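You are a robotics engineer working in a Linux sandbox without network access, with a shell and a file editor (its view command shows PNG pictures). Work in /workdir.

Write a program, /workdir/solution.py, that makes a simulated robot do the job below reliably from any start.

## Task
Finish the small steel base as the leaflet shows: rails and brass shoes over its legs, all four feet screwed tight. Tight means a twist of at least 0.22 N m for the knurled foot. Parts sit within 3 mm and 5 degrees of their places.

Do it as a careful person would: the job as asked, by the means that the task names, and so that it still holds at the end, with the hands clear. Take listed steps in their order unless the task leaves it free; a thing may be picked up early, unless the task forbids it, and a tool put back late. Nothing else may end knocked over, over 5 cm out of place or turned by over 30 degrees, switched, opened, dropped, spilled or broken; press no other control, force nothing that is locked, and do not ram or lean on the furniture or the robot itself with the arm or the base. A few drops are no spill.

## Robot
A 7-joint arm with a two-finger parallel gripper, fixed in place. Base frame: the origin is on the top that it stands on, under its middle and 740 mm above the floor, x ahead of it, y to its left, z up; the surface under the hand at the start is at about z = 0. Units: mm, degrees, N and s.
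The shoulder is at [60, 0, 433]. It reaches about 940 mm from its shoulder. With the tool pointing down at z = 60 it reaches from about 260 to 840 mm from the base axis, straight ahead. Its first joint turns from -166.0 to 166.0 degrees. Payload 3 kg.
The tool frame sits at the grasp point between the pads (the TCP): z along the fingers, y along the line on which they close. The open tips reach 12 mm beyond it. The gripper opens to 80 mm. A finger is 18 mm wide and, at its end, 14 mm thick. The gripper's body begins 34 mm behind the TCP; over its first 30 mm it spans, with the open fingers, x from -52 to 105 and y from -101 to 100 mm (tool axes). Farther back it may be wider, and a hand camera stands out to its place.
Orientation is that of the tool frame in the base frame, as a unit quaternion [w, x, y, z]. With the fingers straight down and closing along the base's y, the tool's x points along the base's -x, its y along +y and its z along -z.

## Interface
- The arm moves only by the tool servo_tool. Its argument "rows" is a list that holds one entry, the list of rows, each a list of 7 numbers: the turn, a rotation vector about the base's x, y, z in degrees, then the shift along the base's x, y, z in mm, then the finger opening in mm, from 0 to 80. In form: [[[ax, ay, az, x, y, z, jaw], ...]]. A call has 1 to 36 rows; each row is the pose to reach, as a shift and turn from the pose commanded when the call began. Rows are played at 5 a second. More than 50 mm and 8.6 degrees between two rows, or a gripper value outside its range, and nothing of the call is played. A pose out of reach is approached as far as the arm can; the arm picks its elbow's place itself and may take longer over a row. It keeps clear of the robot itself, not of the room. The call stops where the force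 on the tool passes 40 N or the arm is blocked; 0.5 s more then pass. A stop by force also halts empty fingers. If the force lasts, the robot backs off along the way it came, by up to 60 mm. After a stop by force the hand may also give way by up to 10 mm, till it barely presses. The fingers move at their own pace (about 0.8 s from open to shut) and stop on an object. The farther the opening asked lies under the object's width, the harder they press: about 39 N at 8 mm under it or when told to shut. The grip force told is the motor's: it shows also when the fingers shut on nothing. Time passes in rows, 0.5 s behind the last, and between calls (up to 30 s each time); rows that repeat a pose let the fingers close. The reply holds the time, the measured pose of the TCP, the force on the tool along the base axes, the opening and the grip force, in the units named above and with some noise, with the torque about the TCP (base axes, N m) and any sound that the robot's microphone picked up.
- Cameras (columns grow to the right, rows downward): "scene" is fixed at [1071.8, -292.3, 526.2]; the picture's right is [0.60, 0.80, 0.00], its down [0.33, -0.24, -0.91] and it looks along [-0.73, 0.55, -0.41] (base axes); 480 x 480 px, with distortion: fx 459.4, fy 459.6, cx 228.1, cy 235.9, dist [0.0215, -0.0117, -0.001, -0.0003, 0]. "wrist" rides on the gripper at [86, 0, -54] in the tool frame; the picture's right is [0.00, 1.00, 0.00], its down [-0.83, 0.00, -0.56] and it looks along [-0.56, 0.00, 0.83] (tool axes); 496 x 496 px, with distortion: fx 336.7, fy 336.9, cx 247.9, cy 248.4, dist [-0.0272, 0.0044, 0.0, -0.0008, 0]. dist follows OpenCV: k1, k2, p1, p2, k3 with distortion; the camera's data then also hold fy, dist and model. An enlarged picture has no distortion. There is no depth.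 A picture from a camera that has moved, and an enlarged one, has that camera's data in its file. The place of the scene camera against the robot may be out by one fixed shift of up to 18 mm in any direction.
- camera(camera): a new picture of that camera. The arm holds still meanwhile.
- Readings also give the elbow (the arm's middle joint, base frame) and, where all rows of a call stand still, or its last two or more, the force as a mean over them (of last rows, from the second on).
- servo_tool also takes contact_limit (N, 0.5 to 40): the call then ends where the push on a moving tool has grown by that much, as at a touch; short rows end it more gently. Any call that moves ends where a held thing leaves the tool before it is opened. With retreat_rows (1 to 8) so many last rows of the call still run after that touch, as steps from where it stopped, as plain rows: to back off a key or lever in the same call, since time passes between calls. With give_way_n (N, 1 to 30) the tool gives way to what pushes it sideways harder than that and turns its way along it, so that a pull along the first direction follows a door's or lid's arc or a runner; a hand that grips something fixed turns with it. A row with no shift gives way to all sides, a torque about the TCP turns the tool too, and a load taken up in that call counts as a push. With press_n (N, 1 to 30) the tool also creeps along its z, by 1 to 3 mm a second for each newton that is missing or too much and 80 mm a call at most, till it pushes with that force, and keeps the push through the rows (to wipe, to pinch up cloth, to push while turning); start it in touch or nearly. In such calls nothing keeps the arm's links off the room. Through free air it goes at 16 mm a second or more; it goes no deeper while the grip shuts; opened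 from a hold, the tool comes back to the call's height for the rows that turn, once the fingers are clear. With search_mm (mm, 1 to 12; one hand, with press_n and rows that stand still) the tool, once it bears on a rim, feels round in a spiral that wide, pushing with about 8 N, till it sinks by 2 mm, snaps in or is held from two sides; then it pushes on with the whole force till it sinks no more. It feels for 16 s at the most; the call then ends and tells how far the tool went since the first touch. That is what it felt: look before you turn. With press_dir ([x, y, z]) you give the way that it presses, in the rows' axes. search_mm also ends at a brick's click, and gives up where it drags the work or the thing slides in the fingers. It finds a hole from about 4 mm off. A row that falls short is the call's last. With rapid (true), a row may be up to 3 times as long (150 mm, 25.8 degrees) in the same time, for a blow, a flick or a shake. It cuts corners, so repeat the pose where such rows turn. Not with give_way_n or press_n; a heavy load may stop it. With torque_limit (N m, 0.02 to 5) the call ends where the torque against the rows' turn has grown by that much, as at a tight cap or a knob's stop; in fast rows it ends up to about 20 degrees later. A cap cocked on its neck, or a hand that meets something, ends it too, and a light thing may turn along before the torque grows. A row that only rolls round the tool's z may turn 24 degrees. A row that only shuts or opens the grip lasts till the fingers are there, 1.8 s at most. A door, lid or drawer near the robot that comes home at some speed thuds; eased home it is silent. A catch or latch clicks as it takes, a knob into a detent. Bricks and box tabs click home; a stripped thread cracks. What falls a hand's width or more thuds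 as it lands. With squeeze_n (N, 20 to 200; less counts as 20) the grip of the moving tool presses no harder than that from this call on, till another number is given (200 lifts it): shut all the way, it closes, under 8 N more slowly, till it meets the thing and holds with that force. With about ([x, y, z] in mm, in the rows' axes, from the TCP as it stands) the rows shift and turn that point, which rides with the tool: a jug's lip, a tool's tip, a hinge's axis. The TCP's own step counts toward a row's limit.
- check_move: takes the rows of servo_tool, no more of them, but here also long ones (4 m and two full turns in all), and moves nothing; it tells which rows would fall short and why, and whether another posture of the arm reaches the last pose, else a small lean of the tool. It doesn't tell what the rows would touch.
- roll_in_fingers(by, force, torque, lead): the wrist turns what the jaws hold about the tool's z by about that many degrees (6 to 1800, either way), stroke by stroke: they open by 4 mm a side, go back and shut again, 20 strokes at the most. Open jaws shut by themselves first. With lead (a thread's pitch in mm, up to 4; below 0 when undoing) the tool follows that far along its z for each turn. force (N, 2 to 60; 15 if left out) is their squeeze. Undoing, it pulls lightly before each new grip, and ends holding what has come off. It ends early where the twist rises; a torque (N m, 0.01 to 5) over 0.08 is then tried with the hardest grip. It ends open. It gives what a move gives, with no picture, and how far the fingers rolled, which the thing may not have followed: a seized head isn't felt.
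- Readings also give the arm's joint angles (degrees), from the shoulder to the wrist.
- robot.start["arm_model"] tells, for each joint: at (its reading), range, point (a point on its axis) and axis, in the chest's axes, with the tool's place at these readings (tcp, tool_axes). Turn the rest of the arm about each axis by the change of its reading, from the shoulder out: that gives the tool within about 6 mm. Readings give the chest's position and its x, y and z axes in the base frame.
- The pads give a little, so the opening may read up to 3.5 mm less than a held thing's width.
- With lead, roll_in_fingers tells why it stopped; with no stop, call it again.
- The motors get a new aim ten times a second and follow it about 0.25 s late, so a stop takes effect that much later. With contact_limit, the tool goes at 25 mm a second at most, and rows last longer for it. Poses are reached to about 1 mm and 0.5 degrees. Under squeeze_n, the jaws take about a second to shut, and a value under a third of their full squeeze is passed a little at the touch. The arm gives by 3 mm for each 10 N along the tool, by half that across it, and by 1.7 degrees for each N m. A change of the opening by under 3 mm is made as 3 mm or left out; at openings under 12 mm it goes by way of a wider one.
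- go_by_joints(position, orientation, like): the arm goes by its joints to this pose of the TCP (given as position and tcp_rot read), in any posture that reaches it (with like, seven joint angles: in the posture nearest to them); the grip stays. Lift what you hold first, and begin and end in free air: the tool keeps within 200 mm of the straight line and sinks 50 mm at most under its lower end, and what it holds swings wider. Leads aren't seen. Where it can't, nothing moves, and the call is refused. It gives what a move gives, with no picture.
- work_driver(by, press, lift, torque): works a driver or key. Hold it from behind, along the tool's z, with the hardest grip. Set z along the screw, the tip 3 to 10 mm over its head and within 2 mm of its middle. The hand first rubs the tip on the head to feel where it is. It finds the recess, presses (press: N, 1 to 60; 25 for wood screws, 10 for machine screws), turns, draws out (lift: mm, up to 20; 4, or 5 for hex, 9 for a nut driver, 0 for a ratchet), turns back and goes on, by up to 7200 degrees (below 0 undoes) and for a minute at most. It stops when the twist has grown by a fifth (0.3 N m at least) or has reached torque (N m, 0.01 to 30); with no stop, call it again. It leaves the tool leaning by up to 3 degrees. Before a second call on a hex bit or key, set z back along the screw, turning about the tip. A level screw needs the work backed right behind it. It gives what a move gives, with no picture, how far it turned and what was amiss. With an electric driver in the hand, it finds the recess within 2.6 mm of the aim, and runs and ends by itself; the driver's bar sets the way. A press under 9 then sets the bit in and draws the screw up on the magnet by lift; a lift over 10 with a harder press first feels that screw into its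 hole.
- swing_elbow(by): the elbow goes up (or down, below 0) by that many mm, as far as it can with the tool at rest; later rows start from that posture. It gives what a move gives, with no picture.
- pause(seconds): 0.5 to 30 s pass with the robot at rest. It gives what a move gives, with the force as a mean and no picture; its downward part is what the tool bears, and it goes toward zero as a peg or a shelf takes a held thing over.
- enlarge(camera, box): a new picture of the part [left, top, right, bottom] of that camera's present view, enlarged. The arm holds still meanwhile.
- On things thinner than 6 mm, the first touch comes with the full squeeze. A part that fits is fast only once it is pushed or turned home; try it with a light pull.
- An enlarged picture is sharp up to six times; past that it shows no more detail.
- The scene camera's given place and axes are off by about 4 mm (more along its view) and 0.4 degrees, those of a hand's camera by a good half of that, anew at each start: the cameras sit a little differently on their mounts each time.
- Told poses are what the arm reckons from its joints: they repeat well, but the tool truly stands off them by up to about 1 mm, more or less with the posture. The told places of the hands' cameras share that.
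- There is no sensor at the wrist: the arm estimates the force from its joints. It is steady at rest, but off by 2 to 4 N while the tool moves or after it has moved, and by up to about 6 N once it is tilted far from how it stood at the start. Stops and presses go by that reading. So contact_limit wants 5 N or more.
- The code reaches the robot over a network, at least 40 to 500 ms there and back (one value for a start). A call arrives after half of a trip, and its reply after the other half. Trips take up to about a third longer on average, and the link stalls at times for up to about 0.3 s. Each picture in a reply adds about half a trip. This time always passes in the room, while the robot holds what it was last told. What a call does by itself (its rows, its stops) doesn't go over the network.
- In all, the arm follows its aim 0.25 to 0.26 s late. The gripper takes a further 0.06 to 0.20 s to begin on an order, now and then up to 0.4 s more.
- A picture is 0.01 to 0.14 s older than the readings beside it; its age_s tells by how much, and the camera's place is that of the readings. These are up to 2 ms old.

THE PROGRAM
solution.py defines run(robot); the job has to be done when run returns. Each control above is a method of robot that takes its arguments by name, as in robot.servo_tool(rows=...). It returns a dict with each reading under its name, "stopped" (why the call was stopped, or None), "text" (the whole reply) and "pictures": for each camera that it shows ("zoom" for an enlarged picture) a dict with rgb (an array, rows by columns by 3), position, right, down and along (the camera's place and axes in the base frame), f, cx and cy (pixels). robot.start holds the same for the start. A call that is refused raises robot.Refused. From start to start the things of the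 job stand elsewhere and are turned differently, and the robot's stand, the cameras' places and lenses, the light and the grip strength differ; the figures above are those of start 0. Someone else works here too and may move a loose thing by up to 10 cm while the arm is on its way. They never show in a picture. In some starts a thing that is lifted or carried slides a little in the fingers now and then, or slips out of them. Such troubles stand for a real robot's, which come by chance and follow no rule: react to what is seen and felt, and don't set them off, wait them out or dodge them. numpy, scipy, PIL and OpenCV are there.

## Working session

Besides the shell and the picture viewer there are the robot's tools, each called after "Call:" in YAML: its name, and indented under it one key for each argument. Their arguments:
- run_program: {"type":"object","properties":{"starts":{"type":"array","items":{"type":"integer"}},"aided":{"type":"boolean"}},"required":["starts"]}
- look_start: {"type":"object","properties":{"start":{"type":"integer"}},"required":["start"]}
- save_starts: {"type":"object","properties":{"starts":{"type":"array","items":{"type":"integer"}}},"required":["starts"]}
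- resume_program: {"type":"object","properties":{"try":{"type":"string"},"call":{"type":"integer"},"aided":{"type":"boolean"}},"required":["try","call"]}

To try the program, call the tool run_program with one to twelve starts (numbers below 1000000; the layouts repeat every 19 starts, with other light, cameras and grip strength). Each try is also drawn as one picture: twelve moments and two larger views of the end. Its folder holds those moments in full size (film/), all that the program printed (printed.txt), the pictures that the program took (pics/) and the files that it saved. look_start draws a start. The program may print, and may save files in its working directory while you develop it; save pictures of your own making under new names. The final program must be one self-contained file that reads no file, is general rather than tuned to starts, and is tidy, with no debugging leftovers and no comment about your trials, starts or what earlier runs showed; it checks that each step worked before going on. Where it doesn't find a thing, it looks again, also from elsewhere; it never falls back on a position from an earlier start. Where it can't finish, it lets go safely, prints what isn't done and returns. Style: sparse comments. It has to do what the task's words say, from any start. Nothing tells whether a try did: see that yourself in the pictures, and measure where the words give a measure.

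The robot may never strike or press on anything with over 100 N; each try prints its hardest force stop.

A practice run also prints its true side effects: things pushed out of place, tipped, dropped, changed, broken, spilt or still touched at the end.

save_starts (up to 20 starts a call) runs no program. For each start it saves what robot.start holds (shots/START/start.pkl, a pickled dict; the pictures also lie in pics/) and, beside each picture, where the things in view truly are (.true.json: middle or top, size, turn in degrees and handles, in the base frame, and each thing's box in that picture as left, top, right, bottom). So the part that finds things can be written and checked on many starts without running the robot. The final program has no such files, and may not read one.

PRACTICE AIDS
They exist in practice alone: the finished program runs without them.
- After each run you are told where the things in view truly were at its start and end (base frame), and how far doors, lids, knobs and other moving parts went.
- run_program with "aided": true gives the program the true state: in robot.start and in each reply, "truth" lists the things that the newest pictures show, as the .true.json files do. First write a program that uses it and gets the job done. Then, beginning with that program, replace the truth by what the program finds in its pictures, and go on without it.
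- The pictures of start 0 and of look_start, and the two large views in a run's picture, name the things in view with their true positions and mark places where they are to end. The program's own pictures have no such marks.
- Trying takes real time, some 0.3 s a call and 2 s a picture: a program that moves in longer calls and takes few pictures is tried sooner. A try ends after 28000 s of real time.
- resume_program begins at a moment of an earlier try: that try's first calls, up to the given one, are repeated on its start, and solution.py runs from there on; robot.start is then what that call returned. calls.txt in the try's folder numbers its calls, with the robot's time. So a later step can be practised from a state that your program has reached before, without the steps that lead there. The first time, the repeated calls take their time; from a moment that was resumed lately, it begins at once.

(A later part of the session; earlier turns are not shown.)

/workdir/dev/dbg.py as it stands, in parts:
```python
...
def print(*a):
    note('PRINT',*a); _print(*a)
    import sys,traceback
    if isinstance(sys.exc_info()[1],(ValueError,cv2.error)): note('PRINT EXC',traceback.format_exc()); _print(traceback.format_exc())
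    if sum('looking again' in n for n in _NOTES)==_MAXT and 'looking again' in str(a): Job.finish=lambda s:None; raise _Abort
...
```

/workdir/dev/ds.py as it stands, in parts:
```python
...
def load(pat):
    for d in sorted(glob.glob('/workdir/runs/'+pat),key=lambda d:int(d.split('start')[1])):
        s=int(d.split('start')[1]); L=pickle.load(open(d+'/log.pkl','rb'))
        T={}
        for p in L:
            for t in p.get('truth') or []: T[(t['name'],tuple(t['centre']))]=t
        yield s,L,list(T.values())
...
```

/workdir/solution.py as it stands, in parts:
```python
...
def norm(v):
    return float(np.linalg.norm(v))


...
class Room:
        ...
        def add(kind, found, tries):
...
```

```bash
cd /workdir; cat dev/p5_job.py | grep -v '# DBG'
```

```text
# ---------------------------------------------------------------- the job

ENTRY = {LONG: 60.0, SHORT: 46.0, SHOE: 32.0, FOOT: 15.0}  # height over its slot at which a part meets the leg
EMPTY = 9.0  # shut fingers that are open less than this hold nothing
THREAD, STROKE, SQUEEZE = 6.0, 150.0, 28.0  # at this squeeze the pads slip on a foot only once it is tight


class Job:
    def __init__(self, robot):
        self.arm = Arm(robot)
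        self.setbacks = Trouble, robot.Refused, ValueError, cv2.error  # the last two: a view with nothing in it to fit
        self.eyes = Eyes(self.arm)
        self.room = Room(self.eyes)
        self.planner = Planner(self.arm, self.room)
        self.held, self.grip, self.aimed, self.tight = None, None, None, set()
        self.sides = itertools.cycle((0, 180, 20, 160))  # a second look at a part is from elsewhere
        self.early = 7  # moves left for clearing the base's surroundings before the first rail
        scene = View(robot.start["pictures"]["scene"])
        self.bench, self.front = scene.ground(120) * [1, 1, 0], scene.eye

    def go(self, pose, jaw=None, rest=4, then=()):
        """Through free air to a pose, in a posture from which the arm can go on along then."""
        arm, held = self.arm, self.held and Part(self.held.kind, self.grip.inv()).skin(14)
        route = arm.spare(pose) > -5 and self.planner.route(pose, then, max(arm.opening, jaw or 0), self.room.solids(self.held), held)
        if not route:
            raise Blocked("no free way for the hand was found")
        path, swing, onward = route
        if swing:
            arm.play(path, jaw)
            if not arm.swing(*swing):
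                return self.go(pose, jaw, rest, then)
            path = onward
        arm.play(path + [pose] * rest, jaw)
        if rest > 2:
            arm.trim()

    def overlook(self, point):
        """Takes the camera high over the point, or as near to that as the arm has room. Tells whether it got there."""
        arm, (radius, way, *_) = self.arm, self.arm.polar(Pose(point))
        for radius in np.clip(radius, 340, 680) + np.arange(0, 160, 30):
            point = arm.unpolar(np.r_[radius, np.clip(way, -115, 115), np.zeros(5)]).p
            with contextlib.suppress(Blocked):
                self.go(self.eyes.post(point, bearing(point - arm.shoulder) + 180, 34, 780, 0), jaw=80)
                return True
        return False

    def survey(self, *kinds):
        """Looks over the table from one place after another till all parts of these kinds are known."""
        spots = [(0, -130), (-250, -90), (250, -90), (0, -340), (0, 30), (-330, -330), (330, -330)]
        for n, (x, y) in enumerate(spots):
            if self.overlook(self.room.base([x, y, 0])):
                self.room.scan(0.6 if n else 1.0)
                if not any(self.room.missing(kind) > 0 for kind in kinds):
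                    return

    def fix_base(self, pairs):
        """Takes the base's pose from points in its frame and where they were seen."""
        own, seen = (np.array(p) for p in zip(*pairs))
        R, a, b = self.room.base.R, own - own.mean(0), seen - seen.mean(0)
        if len(own) > 1:
            R = rz(np.degrees(np.arctan2(np.cross(a, b)[:, 2].sum(), (a * b)[:, :2].sum())))
        if np.abs(R.apply(a) - b)[:, :2].max() > 4:
            return False
        self.room.base = Pose(seen.mean(0) - R.apply(own.mean(0)), R)
        return True

    def find_base(self):
        room, before = self.room, self.room.base
        kind, z = BASE, 22
        rails = [SLOTS[k][i] for k, i in room.filled if k is LONG]
        if rails:
            edges = join(*((slot(LONG.edges[0]), LONG.edges[1]) for slot in rails))
            kind, z = Kind("base", BASE.size, edges, yaws=before.yaw + np.arange(-45, 46, 3), least=0.3, apart=40), 94
        centre = self.bench if before is None else before.p
        for shift in ((0, 0), (-110, 0), (0, 150), (0, -150), (140, 0)):
            if not self.overlook(centre + rz(bearing(centre)).apply([*shift, 0])):
                continue
            view = self.eyes.wide()
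            for pose in Plan(view, view.ground(z), 520, 2.0, STAND + view.fingers).peaks(kind)[:2]:
                backward = pose.axis(1) @ (self.front - pose.p) > 0 if before is None else pose.axis(0) @ before.axis(0) < 0
                room.base = Pose([*pose.p[:2], LEG_TOP], pose.R * rz(180 * backward))
                if room.fit_rails(self.eyes.zoom(room.base(LEGS - 40 * UP), 40)) if rails else self.fit_rings(view):
                    return
                room.base = before
        raise Trouble("the base wasn't found")

    def fit_rings(self, view):
        legs = [leg for leg in LEGS if not hidden(view.eye, self.room.base(leg)[None], view.fingers, 4)[0]]
        pairs = [(leg, self.eyes.spot(RING, self.room.base(leg), 14)) for leg in legs]
        pairs = [(leg, found[0]) for leg, found in pairs if found]
        return len(pairs) >= 3 and self.fix_base(pairs)

    def sight(self, kind, point, R, twice=True):
        """Measures a round thing with the hand turned by R: from two sides, so that errors of the camera's place cancel."""
        solids, camera = self.room.solids(self.held), self.eyes.expected(spin(R))
        held = self.held and Part(self.held.kind, self.grip.inv())
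        rim, skin, options = point + circle(kind.size[0] / 2 + 4, z=1.5, n=8)[0], held and held.skin(14), []
        for u, v in itertools.product((0, -0.3, 0.3, -0.55, 0.55), (-0.55, -0.35, -0.15, 0.05)):
            ray = camera.axes @ [u, v, 1] / norm([u, v, 1])
            for distance in (130, 160, 195, 240) if slant(-ray) < 56 else ():
                pose = Pose(point - ray * distance - camera.eye, R)
                near = fingers(self.arm.opening, pose) + (Part(held.kind, pose * held.pose).solids() if held else [])
                if (self.arm.spare(pose) > 5 and not hidden(pose.p + camera.eye, rim, near, 2).any()
                        and not hidden(pose.p + camera.eye, rim + UP * 2, solids, 0).any()
                        and self.planner.clearance([pose], self.arm.opening, solids, skin) > 15):
                    options.append((distance / 8 + slant(-ray) / 3 + 10 * abs(u), ray, pose))
                    break
        lines = []
        while options and len(lines) < 1 + twice:
            option = min(options, key=lambda o: o[0] + sum(2 * max(28 - np.degrees(norm(o[1] - r)), 0) for _, r in lines))
            options = [o for o in options if norm(o[1] - option[1]) > 0.25]
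            self.go(option[2])
            found = self.eyes.spot(kind, point, 8) or (None if lines else self.eyes.spot(kind, point, 30))
            if found:
                point = found[0]
                lines.append((found[1].eye, (point - found[1].eye) / norm(point - found[1].eye)))
        if not lines and R.apply([1, 0, 0])[2] < -0.3:
            return self.sight(kind, point, R * ry(20), twice)
        if not lines:
            raise Missing(f"the {kind.name} wasn't seen")
        across = [np.eye(3) - np.outer(ray, ray) for _, ray in lines]
        return np.linalg.solve(sum(across) + 0.001 * np.eye(3), sum(a @ eye for a, (eye, _) in zip(across, lines)) + 0.001 * point)

    def examine(self, part):
        """Looks at a fallen part from nearby: at a shoe's end, at a foot's side. From above their poses look alike."""
        solids, axis = self.room.solids(part), bearing(part.pose.axis(2)) + 90 * (part.kind is FOOT) + next(self.sides)
        views = itertools.product((0.1, 0.3), ((0, 38), (14, 22), (34, 0)), (280, 420), (0, 180), (0, 30, -30))
        for screened, (tilt, slope), distance, turn, aside in views:
            pose = self.eyes.post(part.middle, axis + turn + aside, tilt, distance, slope)
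            if hidden(pose(self.arm.camera.p), part.skin(15), solids).mean() < screened and self.planner.descend([pose], 80, solids):
                with contextlib.suppress(Blocked):
                    self.go(pose, jaw=80)
                    break
        else:
            self.overlook(part.middle)
        part = self.room.review(part)
        if part:
            part.examined = True

    def check_grip(self):
        """Looks at how the part lies in the fingers now. Tells whether it was made out."""
        part, arm = self.held, self.arm
        if arm.opening < EMPTY:
            raise Trouble(f"the {part.kind.name} isn't in the fingers")
        view = self.eyes.wide() if part.kind in RAILS else self.eyes.zoom((arm.at * self.grip.inv())([0, 0, -17]), 36)
        part.pose = arm.at * self.grip.inv()
        share, pose = fit_held(view, part.kind, part.pose, arm.at, () if part.kind in RAILS else self.room.solids(part))
        if share > part.kind.sure - 0.04:
            part.pose, self.grip = pose, pose.inv() * arm.at
        return share > part.kind.sure - 0.04

    def take(self, grasp):
        """Shuts the fingers on a part, or hooks it. Gives the tool's pose, or None where the grasp has to be planned anew."""
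        arm, room, planner, part = self.arm, self.room, self.planner, grasp.part
        planned = part.pose * grasp.grip
        way = planner.approach(planned)
        onward = straight(*way, *(m * planned for m in grasp.lifts))
        try:
            self.go(way[0], jaw=grasp.jaw, then=onward)
        except Blocked:
            onward = None
        if not (onward and arm.can_follow(onward)):
            planner.refused.append(planned)
            return None
        view = self.eyes.wide()
        for other in room.loose:
            skin = other.skin(12)
            if other is not part and gap(planned(finger_skin(grasp.jaw)), other.solids()) < 12 and view.shows(skin).mean() > 0.3:
                room.locate(other, view)
        if not room.locate(part, view):
            if part.kind in RAILS:
                room.loose.remove(part)
            elif room.review(part):
                return None
            planner.refused.append(planned)
            raise Trouble(f"the {part.kind.name} isn't where it was")
        kept = part.pose * grasp.grip
        poses = [kept if part.kind in RAILS else Pose(kept.p, planned.R)] if grasp.tows else [h[1] for h in planner.holds(part)]
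        pose = min(poses, key=lambda p: norm(p.p - planned.p) + angle(p.R, planned.R))
        way = planner.approach(pose)
        if planner.clearance(way[1:], grasp.jaw, room.solids(part)) < 3.8:
            return None
        if arm.feel(*way[1:], limit=7) and norm(arm.at.p - pose.p) > 2.5 and arm.feel(pose, limit=6):
            if norm(arm.at.p - pose.p) > 3:
                planner.refused.append(planned)
                arm.move(*way[-2::-1], mm=15)
                raise Trouble(f"the fingers met something on the way to the {part.kind.name}")
        if not grasp.width:
            return pose
        arm.grip(0, squeeze_n=200)
        if not (grasp.width - 6 if grasp.square else EMPTY) < arm.opening < grasp.width + 2.5:
            arm.grip(grasp.jaw)
            arm.move(*way[-2::-1], mm=15)
            raise Trouble(f"the fingers missed the {part.kind.name}")
        return pose

    def pick(self, grasp):
        part, pose = grasp.part, self.take(grasp)
        if pose:
            self.held, self.grip = part, part.pose.inv() * self.arm.at
            self.arm.move(*(m * pose for m in grasp.lifts), mm=18, deg=4, rest=2)
            if grasp.square:
                self.check_grip()
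        return bool(pose)

    def tow(self, part, hooked=False):
        """Slides a part to a better place. Tells whether there was a way to try."""
        arm, grasp = self.arm, self.planner.tow(part, hooked=hooked)
        pose = grasp and self.take(grasp)
        if pose:
            arm.feel(*(m * pose for m in grasp.lifts), limit=14, mm=8)
            part.pose = arm.goal * (grasp.lifts[0] * pose).inv() * part.pose
            arm.grip(grasp.jaw)
            arm.move(*self.planner.approach(arm.goal)[-2::-1], mm=15)
            self.survey(part.kind)
        return bool(grasp)

    def let_go(self, jaw=0):
        arm, jaw, self.held = self.arm, max(round(self.arm.opening + 12), jaw), None
        if arm.grip(jaw, may_stop=True):
            arm.grip(jaw)
        arm.move(arm.goal + UP * 85, mm=18, rest=3)

    def set_down(self, *leans, **wishes):
        """Puts the held part on bare table, at the first of these leans that can be had."""
        part = self.held
        for lean, wishes in [(leans[0], wishes)] + [(lean, dict(handy=False)) for lean in (*leans, None)]:
            pose = self.planner.berth(part, self.grip, lean, **wishes)
            if pose:
                break
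        else:
            raise Trouble(f"there is no room to put the {part.kind.name} down")
        self.go(pose + UP * 60, rest=2, then=straight(pose + UP * 60, pose))
        self.arm.move(pose + UP * 18, mm=15)
        for limit in (5, 6, 8):
            if self.arm.at.p[2] > pose.p[2] + 3:
                self.arm.feel(pose + UP * -2, limit=limit)
        part.pose = pose * self.grip.inv()
        if lean == TIPPING:
            part.pose = part.kind.lying(part.middle, bearing(part.pose.axis(2)), *part.kind.rests[1])
        self.let_go(0 if part.kind in RAILS else 62)

    def sink(self, seat, entry, enough):
        """Lowers the held part to this pose, circling a little where it catches. Tells whether it got near enough."""
        arm, goal, lowest, stalls = self.arm, seat * self.grip, np.inf, 0
        while stalls < 4:
            arm.feel(goal, limit=6 if stalls < 2 else 9, mm=1.5 if self.held.kind is FOOT else 4.0)
            height = arm.at.p[2] - goal.p[2]
            if height < enough:
                return True
            stalls, lowest = 0 if height < lowest - 2.5 else stalls + 1, min(lowest, height)
            entered = height < max(entry - 7, 0.75 * entry)
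            if entered:
                goal = Pose([*arm.at.p[:2], goal.p[2]], goal.R)
            if stalls in (1, 3):
                centre, radius = goal + UP * (height - 1.5), 1.5 if entered else 2.8
                arm.play([centre + rz(1200 * s).apply([radius * np.sin(np.pi * s), 0, 0]) for s in np.linspace(0, 1, 34)],
                         may_stop=True, contact_limit=18)
        return False

    def marks(self, kind, i, turn, grip):
        """What can be measured to find this slot, the nearest first: its kind and its place in the base's frame."""
        if kind in RAILS:
            slot = SLOTS[kind][i] * spin(rz(turn))
            return [(RING, slot([s * (kind.size[0] / 2 - 28), 0, 0]) * [1, 1, 0]) for s in np.array([1, -1]) * np.sign(grip.axis(0)[0])]
        return [(BORE, SLOTS[SHOE][k].p) if (SHOE, k) in self.room.filled else (RING, LEGS[k])
                for k in (i, *(k for k in (3 - i, i ^ 1, i ^ 2) if (FOOT, k) not in self.room.filled))]

    def aim(self, kind, grip):
        """Chooses the slot for a part held so and, unless that was just done, measures the base there.

        Gives the slot's number, the part's pose in it, and the nearest mark.
        """
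        room, found = self.room, self.planner.seat(kind, grip, kind.size[1] + 10, self.aimed)
        if not found:
            raise Trouble(f"the {kind.name} can't be fitted as it lies in the fingers")
        i, turn = found[1]
        slot, marks = SLOTS[kind][i] * spin(rz(turn)), self.marks(kind, i, turn, grip)
        if self.aimed != (i, turn):
            (mark, own), R = marks[0], (room.base * slot * grip).R
            pairs = [(own, self.sight(mark, room.base(own), R))]
            shift = pairs[0][1] - room.base(own)
            if len(marks) > 1 and (kind in RAILS or norm(shift[:2]) > 3.5):
                pairs.append((marks[1][1], self.sight(marks[1][0], room.base(marks[1][1]) + shift, R, False)))
            if not self.fix_base(pairs):
                raise Trouble("the legs aren't where they were")
            self.fix_base(pairs[:1])
            self.aimed = i, turn
        return i, room.base * slot, marks[0]

    def install(self):
        part, kind, arm, room = self.held, self.held.kind, self.arm, self.room
        for attempt in range(4):
            i, seat, (mark, own) = self.aim(kind, self.grip)
            over, self.aimed = (seat + UP * (ENTRY[kind] + 28)) * self.grip, None
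            self.go(over, then=straight(over, seat * self.grip))
            found = self.eyes.spot(mark, room.base(own), 6)
            if not attempt and not (found and norm(found[0] - room.base(own)) < 3):
                continue
            if not self.check_grip():
                raise Trouble(f"the {kind.name} wasn't made out in the fingers")
            if kind is FOOT:
                seat = Pose(seat.p, Rot.align_vectors([UP], [part.pose.axis(2)])[0] * part.pose.R)
            arm.move((seat + UP * (ENTRY[kind] + 5)) * self.grip, mm=5, deg=1.5, rest=2, squeeze_n=24 if kind is FOOT else 200)
            rest, enough = (THREAD + 1.5, 1.5) if kind is FOOT else (0.5, 4.5)
            home = self.sink(seat + UP * rest, ENTRY[kind] - rest, enough)
            if home and kind is FOOT:  # let go above its thread, or under a side load, it may tip out of the bore
                arm.feel(Pose([*arm.at.p[:2], (seat * self.grip).p[2] + THREAD], arm.goal.R), limit=8, mm=1.0)
                arm.move(arm.at, rest=2)
            if home and kind not in RAILS:
                self.check_grip()
                height = part.pose.p[2] - seat.p[2]
                home = height < 14 if kind is SHOE else height < THREAD + 5.5 and part.lean < 12
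            if home:
                self.let_go()
                room.loose.remove(part)
                if kind is FOOT:
                    room.filled.add((kind, i))
                elif not self.seated(kind, i):
                    room.dropped = True
                    raise Trouble(f"the {kind.name} wasn't seen in its place")
                return
            arm.move(arm.goal + UP * (seat.p[2] + ENTRY[kind] + 25 - (arm.at * self.grip.inv()).p[2]), mm=5, rest=2)
            self.check_grip()
        raise Trouble(f"the {kind.name} didn't go onto its leg")

    def seated(self, kind, i):
        """Looks whether a part sits in this slot, and notes it."""
        there = self.foot_offset(i) is not None if kind is FOOT else self.room.holds(kind, i)
        if there:
            self.room.filled.add((kind, i))
        return there

    def hand_over(self, kind, i, roll):
        return tool(bearing(self.room.slot(kind, i).p - self.arm.shoulder) + roll)

    def foot_offset(self, i):
        """Measures how far from its place the top of the foot in this leg lies. None where there is no foot."""
        slot = self.room.slot(FOOT, i)
        try:
            off = self.sight(HEAD, slot.p + UP * THREAD / 2, self.hand_over(FOOT, i, 45)) - slot.p
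        except Missing:
            return None
        return off if -4 < off[2] < THREAD + 9 else None

    def screw(self, i):
        """Turns a foot that stands in its leg till it is down and tight. One that leans is first pinched upright."""
        arm, room, firm = self.arm, self.room, False
        for _ in range(7):
            off = self.foot_offset(i)
            if off is not None and not firm and norm(off[:2]) > 3.5:
                self.find_base()
                off = self.foot_offset(i)
            if off is None:
                room.filled.discard((FOOT, i))
                raise Trouble("the foot wasn't seen in its leg")
            leans = not firm and off[2] > 2.5 and norm(off[:2]) > 4.5
            if not leans:
                room.base += off * [1, 1, 0]
            if firm and off[2] < 2.5:
                self.tight.add(i)
                return
            grasp, half = Pose(room.slot(FOOT, i).p + UP * max(off[2] - 9.5, -3.5), self.hand_over(FOOT, i, 45)), STROKE / 2
            if leans:
                half = 20
                grasp.R = rz(np.clip(wrap(bearing(off) - bearing(grasp.axis(1)) - half, 180), -55, 55)) * grasp.R
            ends = [Pose(grasp.p - UP * s * 0.26, rz(-s * half) * grasp.R) for s in (-1, 1)]
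            self.go(grasp + UP * 35, jaw=80 if leans else 50, then=straight(grasp + UP * 35, grasp, *ends))
            if arm.feel(grasp, limit=7) and arm.at.p[2] > grasp.p[2] + 3 and arm.feel(grasp, limit=7):
                raise Trouble("the fingers met something on the way to the foot")
            if firm:  # it binds though it isn't down
                self.strokes(*ends[::-1], 4)
            firm = self.strokes(*ends, 1 if leans else 26)
            arm.grip(50)
            arm.move(arm.goal + UP * 45, mm=15)
        raise Trouble("a foot didn't get tight")

    def strokes(self, start, end, most):
        """Turns the foot stroke by stroke, in short ones once it resists. Tells whether it kept on resisting."""
        arm, free, twists = self.arm, [], []
        for _ in range(most):
            turns = int(angle(arm.goal.R, start.R) / 22) + 1
            arm.play([arm.goal] * 2 + [blend(arm.goal, start, (t + 1) / turns) for t in range(turns)], jaw=48)
            free.append(arm.twist)
            arm.grip(0, squeeze_n=SQUEEZE)
            if not 30 < arm.opening < 40:
                raise Trouble("the fingers missed the foot")
            for k in range(0, 10, 2):
                arm.play([blend(start, end, (k + t) / 10) for t in (1, 2)])
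                twists.append(arm.twist)
                if k and len(free) > 2 and np.mean(twists[-3:]) - np.mean(free) > 0.17:
                    break
            if len(twists) >= 18 and np.mean(twists[-18:]) - np.mean(free) > 0.17:
                return True
        return False

    def shift(self, part, lean=None, **wishes):
        """Puts a part elsewhere, by default lying as it does now. Tells whether there was a way to try."""
        lean = part.rest if lean is None else lean
        found = self.planner.grasp(part, False, suits=lambda grip: self.planner.berth(part, grip, lean, **wishes))
        if found and self.pick(found[1]):
            self.set_down(lean, **wishes)
            self.survey(part.kind)
        return bool(found)

    def make_way(self, parts, **wishes):
        """Moves one of the parts to where it is easier to take, or else what is in its way."""
        parts = sorted(parts, key=lambda p: norm(p.middle - self.arm.shoulder))
        for part in parts:
            if part.rest == 180 and (self.shift(part, TIPPING, **wishes) or self.shift(part, handy=False, away_from=part)):
                return
            if part.rest == 55 and self.shift(part, 0, **wishes) or part.rest < 180 and self.shift(part, **wishes):
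                return
        cramped = list(filter(self.planner.cramped, parts))
        if any(map(self.tow, cramped)):
            return
        for part in parts:
            for other in self.planner.blockers(part):
                if self.shift(other, away_from=part, handy=False) or self.tow(other):
                    return
        if any(self.tow(part, part.kind in RAILS) for part in parts if part.kind in RAILS or part not in cramped):
            return
        self.planner.refused.clear()
        for part in parts:
            part.examined = False
        raise Trouble(f"no way was found to take the {parts[0].kind.name}")

    def advance(self, kind):
        """One step towards having all parts of the kind in place."""
        if self.room.missing(kind) > 0:
            self.survey(kind)
        if not self.room.parts(kind):
            raise Trouble(f"no loose {kind.name} was found")
        fallen = next((p for p in self.room.loose if p.kind not in RAILS and p.lean > 15 and not p.examined), None)
        if fallen:
            return self.examine(fallen)
        shut_in = self.early and not self.room.filled and next(filter(self.planner.shut_in, self.room.loose), None)
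        self.early = self.early - 1 if shut_in else 0
        if shut_in:
            return self.make_way([shut_in], away_from=Part(BASE, self.room.base))
        grasps = [g for g in map(self.planner.grasp, self.room.parts(kind)) if g]
        if not grasps:
            return self.make_way(self.room.parts(kind))
        grasp = min(grasps, key=lambda g: g[0])[1]
        self.aim(kind, grasp.grip)
        if self.pick(grasp):
            self.install()

    def empty_hand(self):
        """Puts down what is still held, and raises the hand clear."""
        arm = self.arm
        arm.play([arm.goal] * 2, may_stop=True)
        if self.held and arm.opening < EMPTY:
            self.room.loose.remove(self.held)
            self.held, self.room.dropped = None, True
        if not self.held and not arm.jaw:
            arm.grip(round(arm.opening + 12))
        up = arm.goal + UP * np.clip(250 - arm.goal.p[2], 0, 80 if arm.spare(arm.goal + UP * 80) > 0 else 25)
        solids = self.room.solids(*self.room.loose)
        ways = [straight(arm.goal, *marks, mm=8) for marks in ([up], self.planner.approach(arm.goal)[-2::-1])]
        arm.play(max(ways, key=lambda way: min(self.planner.clearance(way, arm.opening, solids), 2)), may_stop=True)
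        if self.held:
            self.held.pose = arm.at * self.grip.inv()
            self.set_down(*(tilt for tilt, _ in self.held.kind.rests), handy=False)

    def recover(self, kind):
        """After trouble: empties the hand and takes stock of the base, its slots and the loose parts."""
        self.aimed = None
        self.empty_hand()
        self.find_base()
        self.survey()
        if self.room.missing(kind) > 0:
            for i in self.room.open_slots(kind):
                self.go(Pose(self.room.slot(kind, i).p + UP * (170 if kind in RAILS else 70), self.hand_over(kind, i, 0)), jaw=80)
                self.seated(kind, i)

    def prepare(self, tries=3):
        """Finds the base, checks the hand's camera on it, and finds the parts."""
        room = self.room
        try:
            self.find_base()
            room.fixed = STAND + [Solid(*ranges, room.base * pose) for *ranges, pose in BEHIND]
            rings = sorted(room.base(LEGS), key=lambda r: abs(norm((r - self.arm.shoulder)[:2]) - 500))
            self.eyes.calibrate(rings[3 - tries], self.go)
            self.find_base()
            self.survey(*SLOTS)
        except self.setbacks as trouble:
            if tries == 1:
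                raise
            print(f"{trouble}; looking again")
            self.prepare(tries - 1)

    def work(self):
        room = self.room
        self.prepare()
        for kind in SLOTS:
            troubled = False
            for _ in range(36):
                standing = [i for k, i in room.filled if k is FOOT and i not in self.tight]
                if not standing and not room.open_slots(kind):
                    break
                try:
                    if troubled:
                        self.recover(kind)
                    troubled = False
                    if standing:
                        self.screw(standing[0])
                    elif room.open_slots(kind):
                        self.advance(kind)
                except self.setbacks as trouble:
                    print(f"{trouble}; looking again")
                    troubled = True
            if room.open_slots(kind):
                return

    def finish(self):
        try:
            self.empty_hand()
            self.go(self.arm.above(self.arm.goal, height=380), jaw=80, rest=1)
        except self.setbacks as trouble:
            print(f"while clearing the hand: {trouble}")
        left = [f"{len(self.room.open_slots(kind))} x {kind.name} not fitted" for kind in SLOTS if self.room.open_slots(kind)]
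        left += [f"{4 - len(self.tight)} x foot not screwed tight"] * (len(self.tight) < 4)
        print("Not done: " + ", ".join(left) if left else "The base is finished.")


def run(robot):
    job = Job(robot)
    try:
        job.work()
    except job.setbacks as trouble:
        print(trouble)
    finally:
        job.finish()
```

```bash
cd /workdir; cat > dev/ends50.py <<'EOF'
import numpy as np
# per start: base, long x2, short x2, shoes x4, feet x4 as (x, y, z, turn), copied from the run's reply
E={
225:[(303,-405,70,134),(246,-461,87,134),(361,-349,87,-46),(390,-495,101,-136),(216,-316,101,-136),(333,-550,125,-137),(447,-439,125,-137),(159,-371,125,-137),(274,-260,125,-136),(448,-439,146,0),(274,-260,146,0),(333,-550,146,0),(159,-371,146,0)],
226:[(618,87,70,-135),(562,144,87,-135),(675,30,87,45),(707,176,101,-45),(531,-2,101,-45),(587,-58,125,134),(763,119,125,134),(650,232,125,-136),(473,55,125,-136),(763,119,146,0),(650,232,146,0),(587,-58,146,0),(473,55,146,0)],
227:[(549,161,70,-135),(493,217,87,-135),(605,104,87,45),(637,249,101,135),(460,73,101,-45),(581,306,125,133),(694,192,125,-47),(404,129,125,-137),(517,16,125,-47),(694,192,146,0),(404,130,146,0),(582,305,146,0),(517,16,146,0)],
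228:[(301,376,70,0),(302,456,87,180),(300,296,87,180),(426,375,101,89),(177,377,101,90),(427,455,125,-91),(177,457,125,-91),(426,295,125,-2),(176,297,125,179),(176,296,146,0),(177,456,146,0),(427,455,146,0),(426,295,146,0)],
229:[(543,18,70,-135),(487,75,87,-135),(599,-39,87,45),(632,106,101,134),(455,-70,101,-46),(510,-126,125,134),(576,163,125,-46),(398,-13,125,-136),(688,49,125,133),(576,163,146,0),(688,49,146,0),(510,-127,146,0),(398,-13,146,0)],
230:[(302,379,70,-1),(303,459,87,179),(302,299,87,-1),(427,378,101,89),(177,380,101,89),(428,458,125,88),(177,300,125,178),(178,460,125,177),(426,298,125,-1),(427,298,146,0),(178,460,146,0),(428,458,146,0),(177,300,146,0)],
231:[(301,372,70,0),(301,452,87,-180),(302,292,87,-180),(426,372,101,91),(176,370,101,90),(425,453,125,-91),(177,291,125,0),(176,451,125,179),(427,293,125,89),(426,453,146,0),(176,451,146,0),(427,293,146,0),(177,291,146,0)],
232:[(501,27,70,179),(502,107,87,179),(499,-53,87,179),(626,26,101,-91),(376,29,101,89),(375,-52,125,179),(627,105,125,-92),(377,108,125,-2),(625,-54,125,178),(625,-55,146,0),(377,108,146,0),(627,105,146,0),(375,-52,146,0)],
233:[(499,-174,70,180),(498,-94,87,-180),(499,-254,87,-180),(624,-175,101,90),(374,-175,101,-90),(374,-94,125,89),(374,-254,125,-1),(624,-95,125,-91),(624,-254,125,-91),(374,-94,146,0),(624,-255,146,0),(624,-95,146,0),(374,-254,146,0)],
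234:[(617,89,70,-135),(561,146,87,-135),(674,33,87,45),(705,178,101,-45),(528,1,101,-45),(762,121,125,44),(472,57,125,44),(649,234,125,134),(585,-56,125,134),(649,234,146,0),(762,121,146,0),(585,-56,146,0),(472,58,146,0)],
235:[(545,158,70,-136),(489,215,87,-136),(601,101,87,44),(635,246,101,-46),(457,71,101,-46),(400,128,125,134),(579,303,125,134),(512,14,125,-137),(691,189,125,133),(400,128,146,0),(691,189,146,0),(579,303,146,0),(512,14,146,0)],
236:[(548,89,70,-135),(491,146,87,45),(604,33,87,45),(635,178,101,-45),(459,1,101,-45),(516,-56,125,-137),(692,121,125,134),(403,57,125,-46),(579,234,125,-46),(579,234,146,0),(693,121,146,0),(516,-56,146,0),(403,57,146,0)],
}
legs=[(x,y) for x in(-125,125) for y in(-80,80)]
spec=[([(0,80),(0,-80)],0,180)]*2+[([(125,0),(-125,0)],90,180)]*2+[(legs,0,90)]*4+[(legs,0,None)]*4
for s,(b,*ps) in E.items():
    a=np.radians(b[3]);R=np.array([[np.cos(a),np.sin(a)],[-np.sin(a),np.cos(a)]])
    d=[];t=[];used=set()
    for n,(p,(slots,y0,per)) in enumerate(zip(ps,spec)):
        q=R@(np.array(p[:2])-b[:2]);e=np.linalg.norm(np.array(slots)-q,axis=1);d.append(e.min());used.add((p[2],int(e.argmin())))
        if per:t.append(abs((p[3]-b[3]-y0+per/2)%per-per/2))
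    print(s,'worst offset %.1f mm, worst turn %.0f deg, distinct places %d'%(max(d),max(t),len(used)))
EOF
python dev/ends50.py; cmp solution.py runs/050_start236/solution.py && echo "solution.py is the file that ran"; grep -n -i "stop" runs/050_start228/calls.txt | head; head -5 runs/050_start228/calls.txt; grep -n "open(\|np.load\|pickle\|truth\|imwrite\|\.save(" solution.py; grep -n "#" solution.py
```

```text
225 worst offset 0.9 mm, worst turn 1 deg, distinct places 12
226 worst offset 1.5 mm, worst turn 1 deg, distinct places 12
227 worst offset 1.5 mm, worst turn 2 deg, distinct places 12
228 worst offset 1.4 mm, worst turn 2 deg, distinct places 12
229 worst offset 1.5 mm, worst turn 2 deg, distinct places 12
230 worst offset 1.8 mm, worst turn 2 deg, distinct places 12
231 worst offset 2.0 mm, worst turn 1 deg, distinct places 12
232 worst offset 1.3 mm, worst turn 1 deg, distinct places 12
233 worst offset 1.0 mm, worst turn 1 deg, distinct places 12
234 worst offset 0.8 mm, worst turn 1 deg, distinct places 12
235 worst offset 1.9 mm, worst turn 1 deg, distinct places 12
236 worst offset 1.5 mm, worst turn 2 deg, distinct places 12
solution.py is the file that ran
1 0.8 s servo_tool
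2 7.7 s go_by_joints
3 9.3 s servo_tool
4 9.4 s camera
5 11.0 s enlarge
121:# ---------------------------------------------------------------- seeing
521:    if kind is FOOT:  # black between black pads, its distance is poorly seen; it slides downward, not along the ray
528:# ---------------------------------------------------------------- moving
561:WRIST = np.vstack([s.skin(18) for s in (  # x along the forearm, z along the sixth joint
848:# ---------------------------------------------------------------- what is where
853:BEHIND = [((-540, -55), (0, 200), (0, 320), Pose([0, 148, -LEG_TOP], Rot.from_euler("x", -31, degrees=True))),  # the leaflet
854:          (1500, (0, 30), (0, 72), Pose([0, 349, -LEG_TOP])),  # the table's rim
855:          (1500, (0, 130), (0, 1200), Pose([0, 370, -LEG_TOP]))]  # the wall
860:LEDGES = (25.0, 94.0, LEG_TOP)  # where a rail may come to lie on the base: its frame, the long rails, the legs
1062:# ---------------------------------------------------------------- planning
1064:TIPPING, PINCH = 108, 15  # a lean at which a part on its head falls over; the wall at a rail's end
1473:# ---------------------------------------------------------------- the job
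1475:ENTRY = {LONG: 60.0, SHORT: 46.0, SHOE: 32.0, FOOT: 15.0}  # height over its slot at which a part meets the leg
1476:EMPTY = 9.0  # shut fingers that are open less than this hold nothing
1477:THREAD, STROKE, SQUEEZE = 6.0, 150.0, 28.0  # at this squeeze the pads slip on a foot only once it is tight
1483:        self.setbacks = Trouble, robot.Refused, ValueError, cv2.error  # the last two: a view with nothing in it to fit
1488:        self.sides = itertools.cycle((0, 180, 20, 160))  # a second look at a part is from elsewhere
1489:        self.early = 7  # moves left for clearing the base's surroundings before the first rail
1779:            if home and kind is FOOT:  # let go above its thread, or under a side load, it may tip out of the bore
1843:            if firm:  # it binds though it isn't down
```

View /workdir/runs/050_start228/film.png

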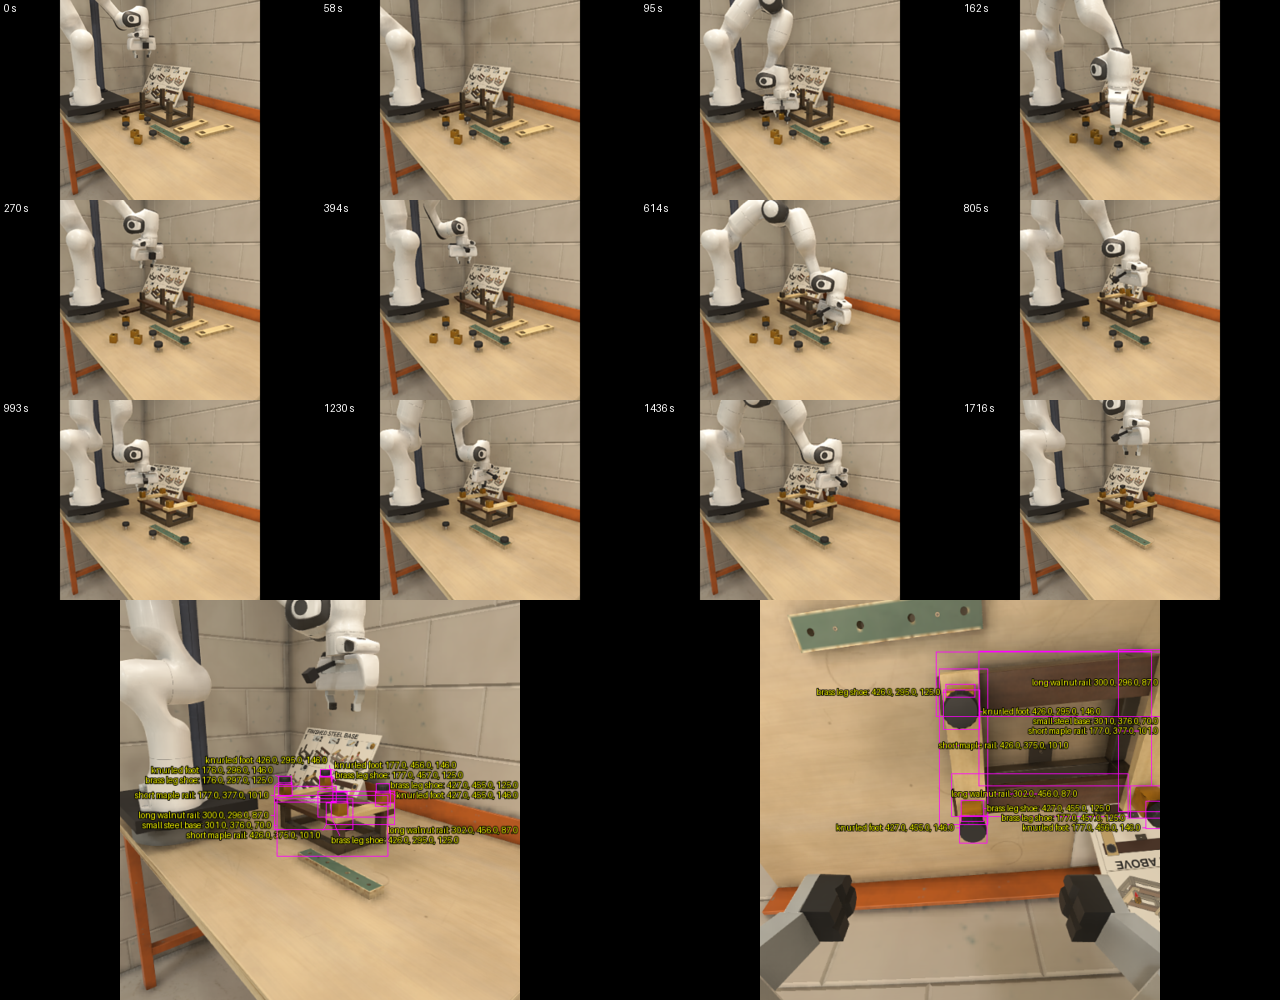

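```bash
cd /workdir; diff <(sed -n '/def screw/,/def shift/p' dev/bak45/p5_job.py) <(sed -n '/def screw/,/def shift/p' dev/p5_job.py) && echo "screwing code same as in run 045"; cat dev/res.py; sed -n '/^def tool/,/^$/p' solution.py; sed -n '/^class Arm/,/^class Eyes/p' solution.py; for s in $(seq 225 236); do echo -n "$s: "; tail -1 runs/050_start$s/calls.txt; done; cat shots/1000/*.true.json 2>/dev/null | head -c 900; ls shots/1000 shots/1000/pics 2>/dev/null
```

```text
screwing code same as in run 045

_prepare=Job.prepare
def _prep(self,tries=3):
    room=self.room
    self.eyes.mount=np.array(MOUNT); room.base=Pose([619,88,140],rz(-135)); room.base+=np.array([589.,-55.5,0])-room.slot(FOOT,0).p*[1,1,0]
    room.fixed=STAND+[Solid(*r,room.base*p) for *r,p in BEHIND]
    room.filled={(k,i) for k in SLOTS for i in range(len(SLOTS[k]))}; self.tight={1,2,3}
    self.arm.jaw=46; self.survey()
Job.prepare=_prep
_init=Job.__init__
def _init2(self,robot):
    note('KEYS',list(robot.start),list(robot.start.get('pictures',{})))
    robot.start['pictures']={c:robot.camera(camera=c)['pictures'][c] for c in ('scene','wrist')}
    _init(self,robot)
Job.__init__=_init2
def tool(yaw, tilt=0.0):
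    """Fingers down with the camera looking towards yaw; tilt swings the fingers away from there, the camera up."""
    return rz(yaw) * ry(180 + tilt)

class Arm(Reach):
    """goal is the pose last commanded, at the one last measured; barred are postures that the robot wouldn't go to."""

    def __init__(self, robot):
        super().__init__(robot.start)
        self.robot = robot
        self.read(robot.start)
        self.goal, self.jaw, self.barred = self.at, 80.0, []
        self.camera = self.at.inv() * View(robot.start["pictures"]["wrist"]).pose

    def read(self, reply):
        self.at, self.opening, self.twist = told_pose(reply), reply["opening"], reply["moment"][2]
        self.joints = np.array(reply["joint angles"])
        return reply.get("stopped")

    def rows(self, poses):
        return [[[*map(float, (p.R * self.goal.R.inv()).as_rotvec(degrees=True)), *map(float, p.p - self.goal.p),
                  float(self.jaw)] for p in poses]]

    def play(self, poses, jaw=None, may_stop=False, **options):
        """Runs the poses. Gives why they were stopped, or None."""
        self.jaw = self.jaw if jaw is None else jaw
        for i in range(0, len(poses), 36):
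            path = [self.goal, *poses[i:i + 36]]
            stopped = self.read(self.robot.servo_tool(rows=self.rows(path[1:]), **options))
            self.goal = path[-1]
            if stopped and "row's line" in stopped:
                passed = (blend(a, b, t) for a, b in zip(path, path[1:]) for t in np.linspace(0, 1, 9))
                self.goal = min(passed, key=lambda p: norm(p.p - self.at.p) + angle(p.R, self.at.R))
            if (stopped and "row's line" not in stopped) or norm(self.at.p - self.goal.p) > 7:
                self.goal, stopped = self.at, stopped or "it fell short"
            if stopped and not may_stop:
                raise Trouble("the arm was stopped: " + stopped.split(";")[0])
            if stopped:
                return stopped
        return None

    def move(self, *poses, mm=40.0, deg=8.0, rest=0, **options):
        return self.play(straight(self.goal, *poses, mm=mm, deg=deg) + [poses[-1]] * rest, **options)

    def feel(self, *poses, limit=6.0, mm=4.0):
        """Goes slowly till something is touched. Tells whether it was."""
        stopped = self.move(*poses, mm=mm, deg=2.0, rest=1, may_stop=True, contact_limit=limit)
        if stopped and "the force on the tool" not in stopped:
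            raise Trouble("the arm was stopped: " + stopped.split(";")[0])
        return bool(stopped)

    def grip(self, jaw, **options):
        return self.play([self.goal] * 4, jaw=jaw, **options)

    def trim(self):
        """At rest in free air: takes in part of what lies between the commanded and the measured pose."""
        self.goal = Pose(blend(self.goal, self.at, 0.45).p, blend(self.goal, self.at, 0.3).R)

    def swing(self, pose, joints, splits=3):
        """Goes by the joints, in shorter stages where the robot refuses a long one. Tells whether it got there."""
        try:
            stopped = self.read(self.robot.go_by_joints(position=pose.p.tolist(), like=joints.tolist(),
                                                        orientation=np.roll(pose.R.as_quat(), 1).tolist()))
        except self.robot.Refused:
            halfway = (self.joints + joints) / 2
            if splits and self.swing(self.place(halfway), halfway, splits - 1) and self.swing(pose, joints, splits - 1):
                return True
            self.barred.append(joints)
            return False
        self.goal = self.at if stopped else pose
        if stopped:
            raise Trouble("the arm was stopped: " + stopped.split(";")[0])
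        return True

    def can_follow(self, poses):
        poses = [poses[i] for i in sorted(set(np.linspace(0, len(poses) - 1, 36).astype(int)))]
        try:
            text = self.robot.check_move(rows=self.rows(poses))["text"]
            return "would fall short" not in text
        except self.robot.Refused:
            return False


class Eyes:
225: 806 1449.1 s servo_tool
226: 812 1368.6 s servo_tool
227: 926 1675.7 s servo_tool
228: 935 1716.2 s servo_tool
229: 776 1304.5 s servo_tool
230: 858 1816.9 s servo_tool
231: 783 1391.5 s servo_tool
232: 893 1830.0 s servo_tool
233: 823 1699.9 s servo_tool
234: 792 1441.2 s servo_tool
235: 834 1517.8 s servo_tool
236: 852 1451.8 s servo_tool
shots/1000:
pics
start.pkl

shots/1000/pics:
000_scene.json
000_scene.png
000_scene.true.json
000_wrist.json
000_wrist.png
000_wrist.true.json
```

```bash
cd /workdir; cmp solution.py dev/bak50/solution.py && echo same; head -c 700 shots/1000/pics/000_wrist.true.json; echo; python - <<'EOF'
import json
d=json.load(open('/workdir/shots/1000/pics/000_scene.true.json'))
print(type(d))
for t in (d if isinstance(d,list) else d.get('things',[])):
    if 'foot' in str(t) or 'base' in str(t): print(t)
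EOF
grep -n "truth" dev/*.py | head -12
```

```text
same
{"time_s": 0.0, "things": [{"name": "long walnut rail", "centre": [625.0, 368.0, 7.0], "size": [306.0, 44.0, 14.0], "yaw": -43.0, "tilt": 0, "foot_top_z": [0.0, 14.0], "box": [203, 221, 391, 363]}, {"name": "long walnut rail", "centre": [713.0, 448.0, 7.0], "size": [306.0, 44.0, 14.0], "yaw": 115.0, "tilt": 0, "foot_top_z": [0.0, 14.0], "box": [241, 302, 441, 384]}, {"name": "short maple rail", "centre": [456.0, -43.0, 7.0], "size": [216.0, 44.0, 14.0], "yaw": -52.0, "tilt": 0, "foot_top_z": [0.0, 14.0]}, {"name": "short maple rail", "centre": [354.0, -90.0, 7.0], "size": [216.0, 44.0, 14.0], "yaw": -57.0, "tilt": 0, "foot_top_z": [0.0, 14.0]}, {"name": "brass leg shoe", "centre": [486.0, 30
<class 'dict'>
{'name': 'long walnut rail', 'centre': [625.0, 368.0, 7.0], 'size': [306.0, 44.0, 14.0], 'yaw': -43.0, 'tilt': 0, 'foot_top_z': [0.0, 14.0], 'box': [145, 241, 231, 330]}
{'name': 'long walnut rail', 'centre': [713.0, 448.0, 7.0], 'size': [306.0, 44.0, 14.0], 'yaw': 115.0, 'tilt': 0, 'foot_top_z': [0.0, 14.0], 'box': [127, 257, 178, 369]}
{'name': 'short maple rail', 'centre': [456.0, -43.0, 7.0], 'size': [216.0, 44.0, 14.0], 'yaw': -52.0, 'tilt': 0, 'foot_top_z': [0.0, 14.0], 'box': [228, 131, 277, 188]}
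{'name': 'short maple rail', 'centre': [354.0, -90.0, 7.0], 'size': [216.0, 44.0, 14.0], 'yaw': -57.0, 'tilt': 0, 'foot_top_z': [0.0, 14.0], 'box': [263, 120, 294, 158]}
{'name': 'brass leg shoe', 'centre': [486.0, 302.0, 17.0], 'size': [30.0, 30.0, 34.0], 'yaw': 95.0, 'tilt': 0, 'foot_top_z': [0.0, 35.0], 'box': [232, 256, 244, 270]}
{'name': 'brass leg shoe', 'centre': [293.0, 297.0, 17.0], 'size': [30.0, 30.0, 34.0], 'yaw': 16.0, 'tilt': 0, 'foot_top_z': [0.0, 35.0], 'box': [300, 258, 315, 273]}
{'name': 'brass leg shoe', 'centre': [261.0, 208.0, 17.0], 'size': [30.0, 30.0, 34.0], 'yaw': 174.0, 'tilt': 0, 'foot_top_z': [0.0, 35.0], 'box': [312, 229, 325, 244]}
{'name': 'brass leg shoe', 'centre': [217.0, 257.0, 17.0], 'size': [30.0, 30.0, 34.0], 'yaw': -145.0, 'tilt': 0, 'foot_top_z': [0.0, 35.0], 'box': [326, 245, 343, 262]}
{'name': 'knurled foot', 'centre': [182.0, 174.0, 18.0], 'size': [36.0, 36.0, 35.0], 'yaw': 106.0, 'tilt': 0, 'foot_top_z': [0.0, 35.0], 'box': [341, 219, 354, 232]}
{'name': 'knurled foot', 'centre': [513.0, 371.0, 18.0], 'size': [36.0, 36.0, 35.0], 'yaw': -17.0, 'tilt': 0, 'foot_top_z': [0.0, 35.0], 'box': [221, 278, 234, 292]}
{'name': 'knurled foot', 'centre': [255.0, 100.0, 22.0], 'size': [36.0, 36.0, 35.0], 'yaw': -135.0, 'tilt': 0, 'foot_top_z': [4.0, 39.0], 'box': [321, 198, 328, 207]}
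{'name': 'knurled foot', 'centre': [414.0, 322.0, 18.0], 'size': [36.0, 36.0, 35.0], 'yaw': 26.0, 'tilt': 0, 'foot_top_z': [0.0, 35.0], 'box': [258, 263, 271, 277]}
{'name': 'small steel base', 'centre': [548.0, 159.0, 70.0], 'size': [288.0, 198.0, 140.0], 'yaw': -135.0, 'tilt': 0, 'foot_top_z': [0.0, 140.0], 'box': [156, 145, 275, 269]}
dev/dbg.py:16:    def __init__(s,r): s.r=r; s.start=r.start; s.Refused=r.Refused; s.n=0; s.last=r.start; s.truth={}
dev/dbg.py:23:                _LOG.append(dict(p,rgb=cv2.imencode('.jpg',p['rgb'],[1,97])[1],n=s.n,tag='wide' if name=='camera' else 'zoom',truth=rep.get('truth'),tcp=s.last['position'],quat=s.last['tcp_rot'],opening=s.last['opening']))
dev/ds.py:8:            for t in p.get('truth') or []: T[(t['name'],tuple(t['centre']))]=t
dev/e1.py:7:    w=eyes.wide(); T=_LOG[-1]['truth']
dev/e2.py:7:    w=eyes.wide(); T=_LOG[-1]['truth']
dev/e2.py:30:    Q,sh=fit(vs,LONG.edges,P,(4,4,0.5,0,0,3),(4,2,1,0.6)); show('truth',P); show(f'fit {sh:.2f}',Q)
dev/e3.py:8:    Q,sh=fit([eyes.zoom(P([0,0,-15]),35)],shoe_edges,P,(4,4,0.3,0,0,3),(4,2,1,0.6)); show('truth',P); show(f'fit {sh:.2f}',Q)
dev/e3.py:25:    Q,sh=fit([eyes.zoom(P([0,0,-15]),35)],foot_edges,P,(4,4,0.3,1,1,0),(4,2,1,0.6)); show('truth',P); show(f'fit {sh:.2f}',Q); _LOG[-1].update(fit=(Q.p,Q.R.as_quat()),mount=eyes.mount,tag='foot')
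dev/e4.py:18:    Q,sh=fit(Z,shoe_edges,P,(4,4,3,0,0,3),(4,2,1,0.6)); show('truth',P); show(f'fit {sh:.2f}',Q)
dev/e4.py:37:    Q,sh=fit(Z,foot_edges,P,(4,4,3,1,1,0),(4,2,1,0.6)); show('truth',P); show(f'fit {sh:.2f}',Q)
dev/e_lib.py:8:    w=eyes.wide(); T=_LOG[-1]['truth']
dev/maps.py:3:def truth(s):
```

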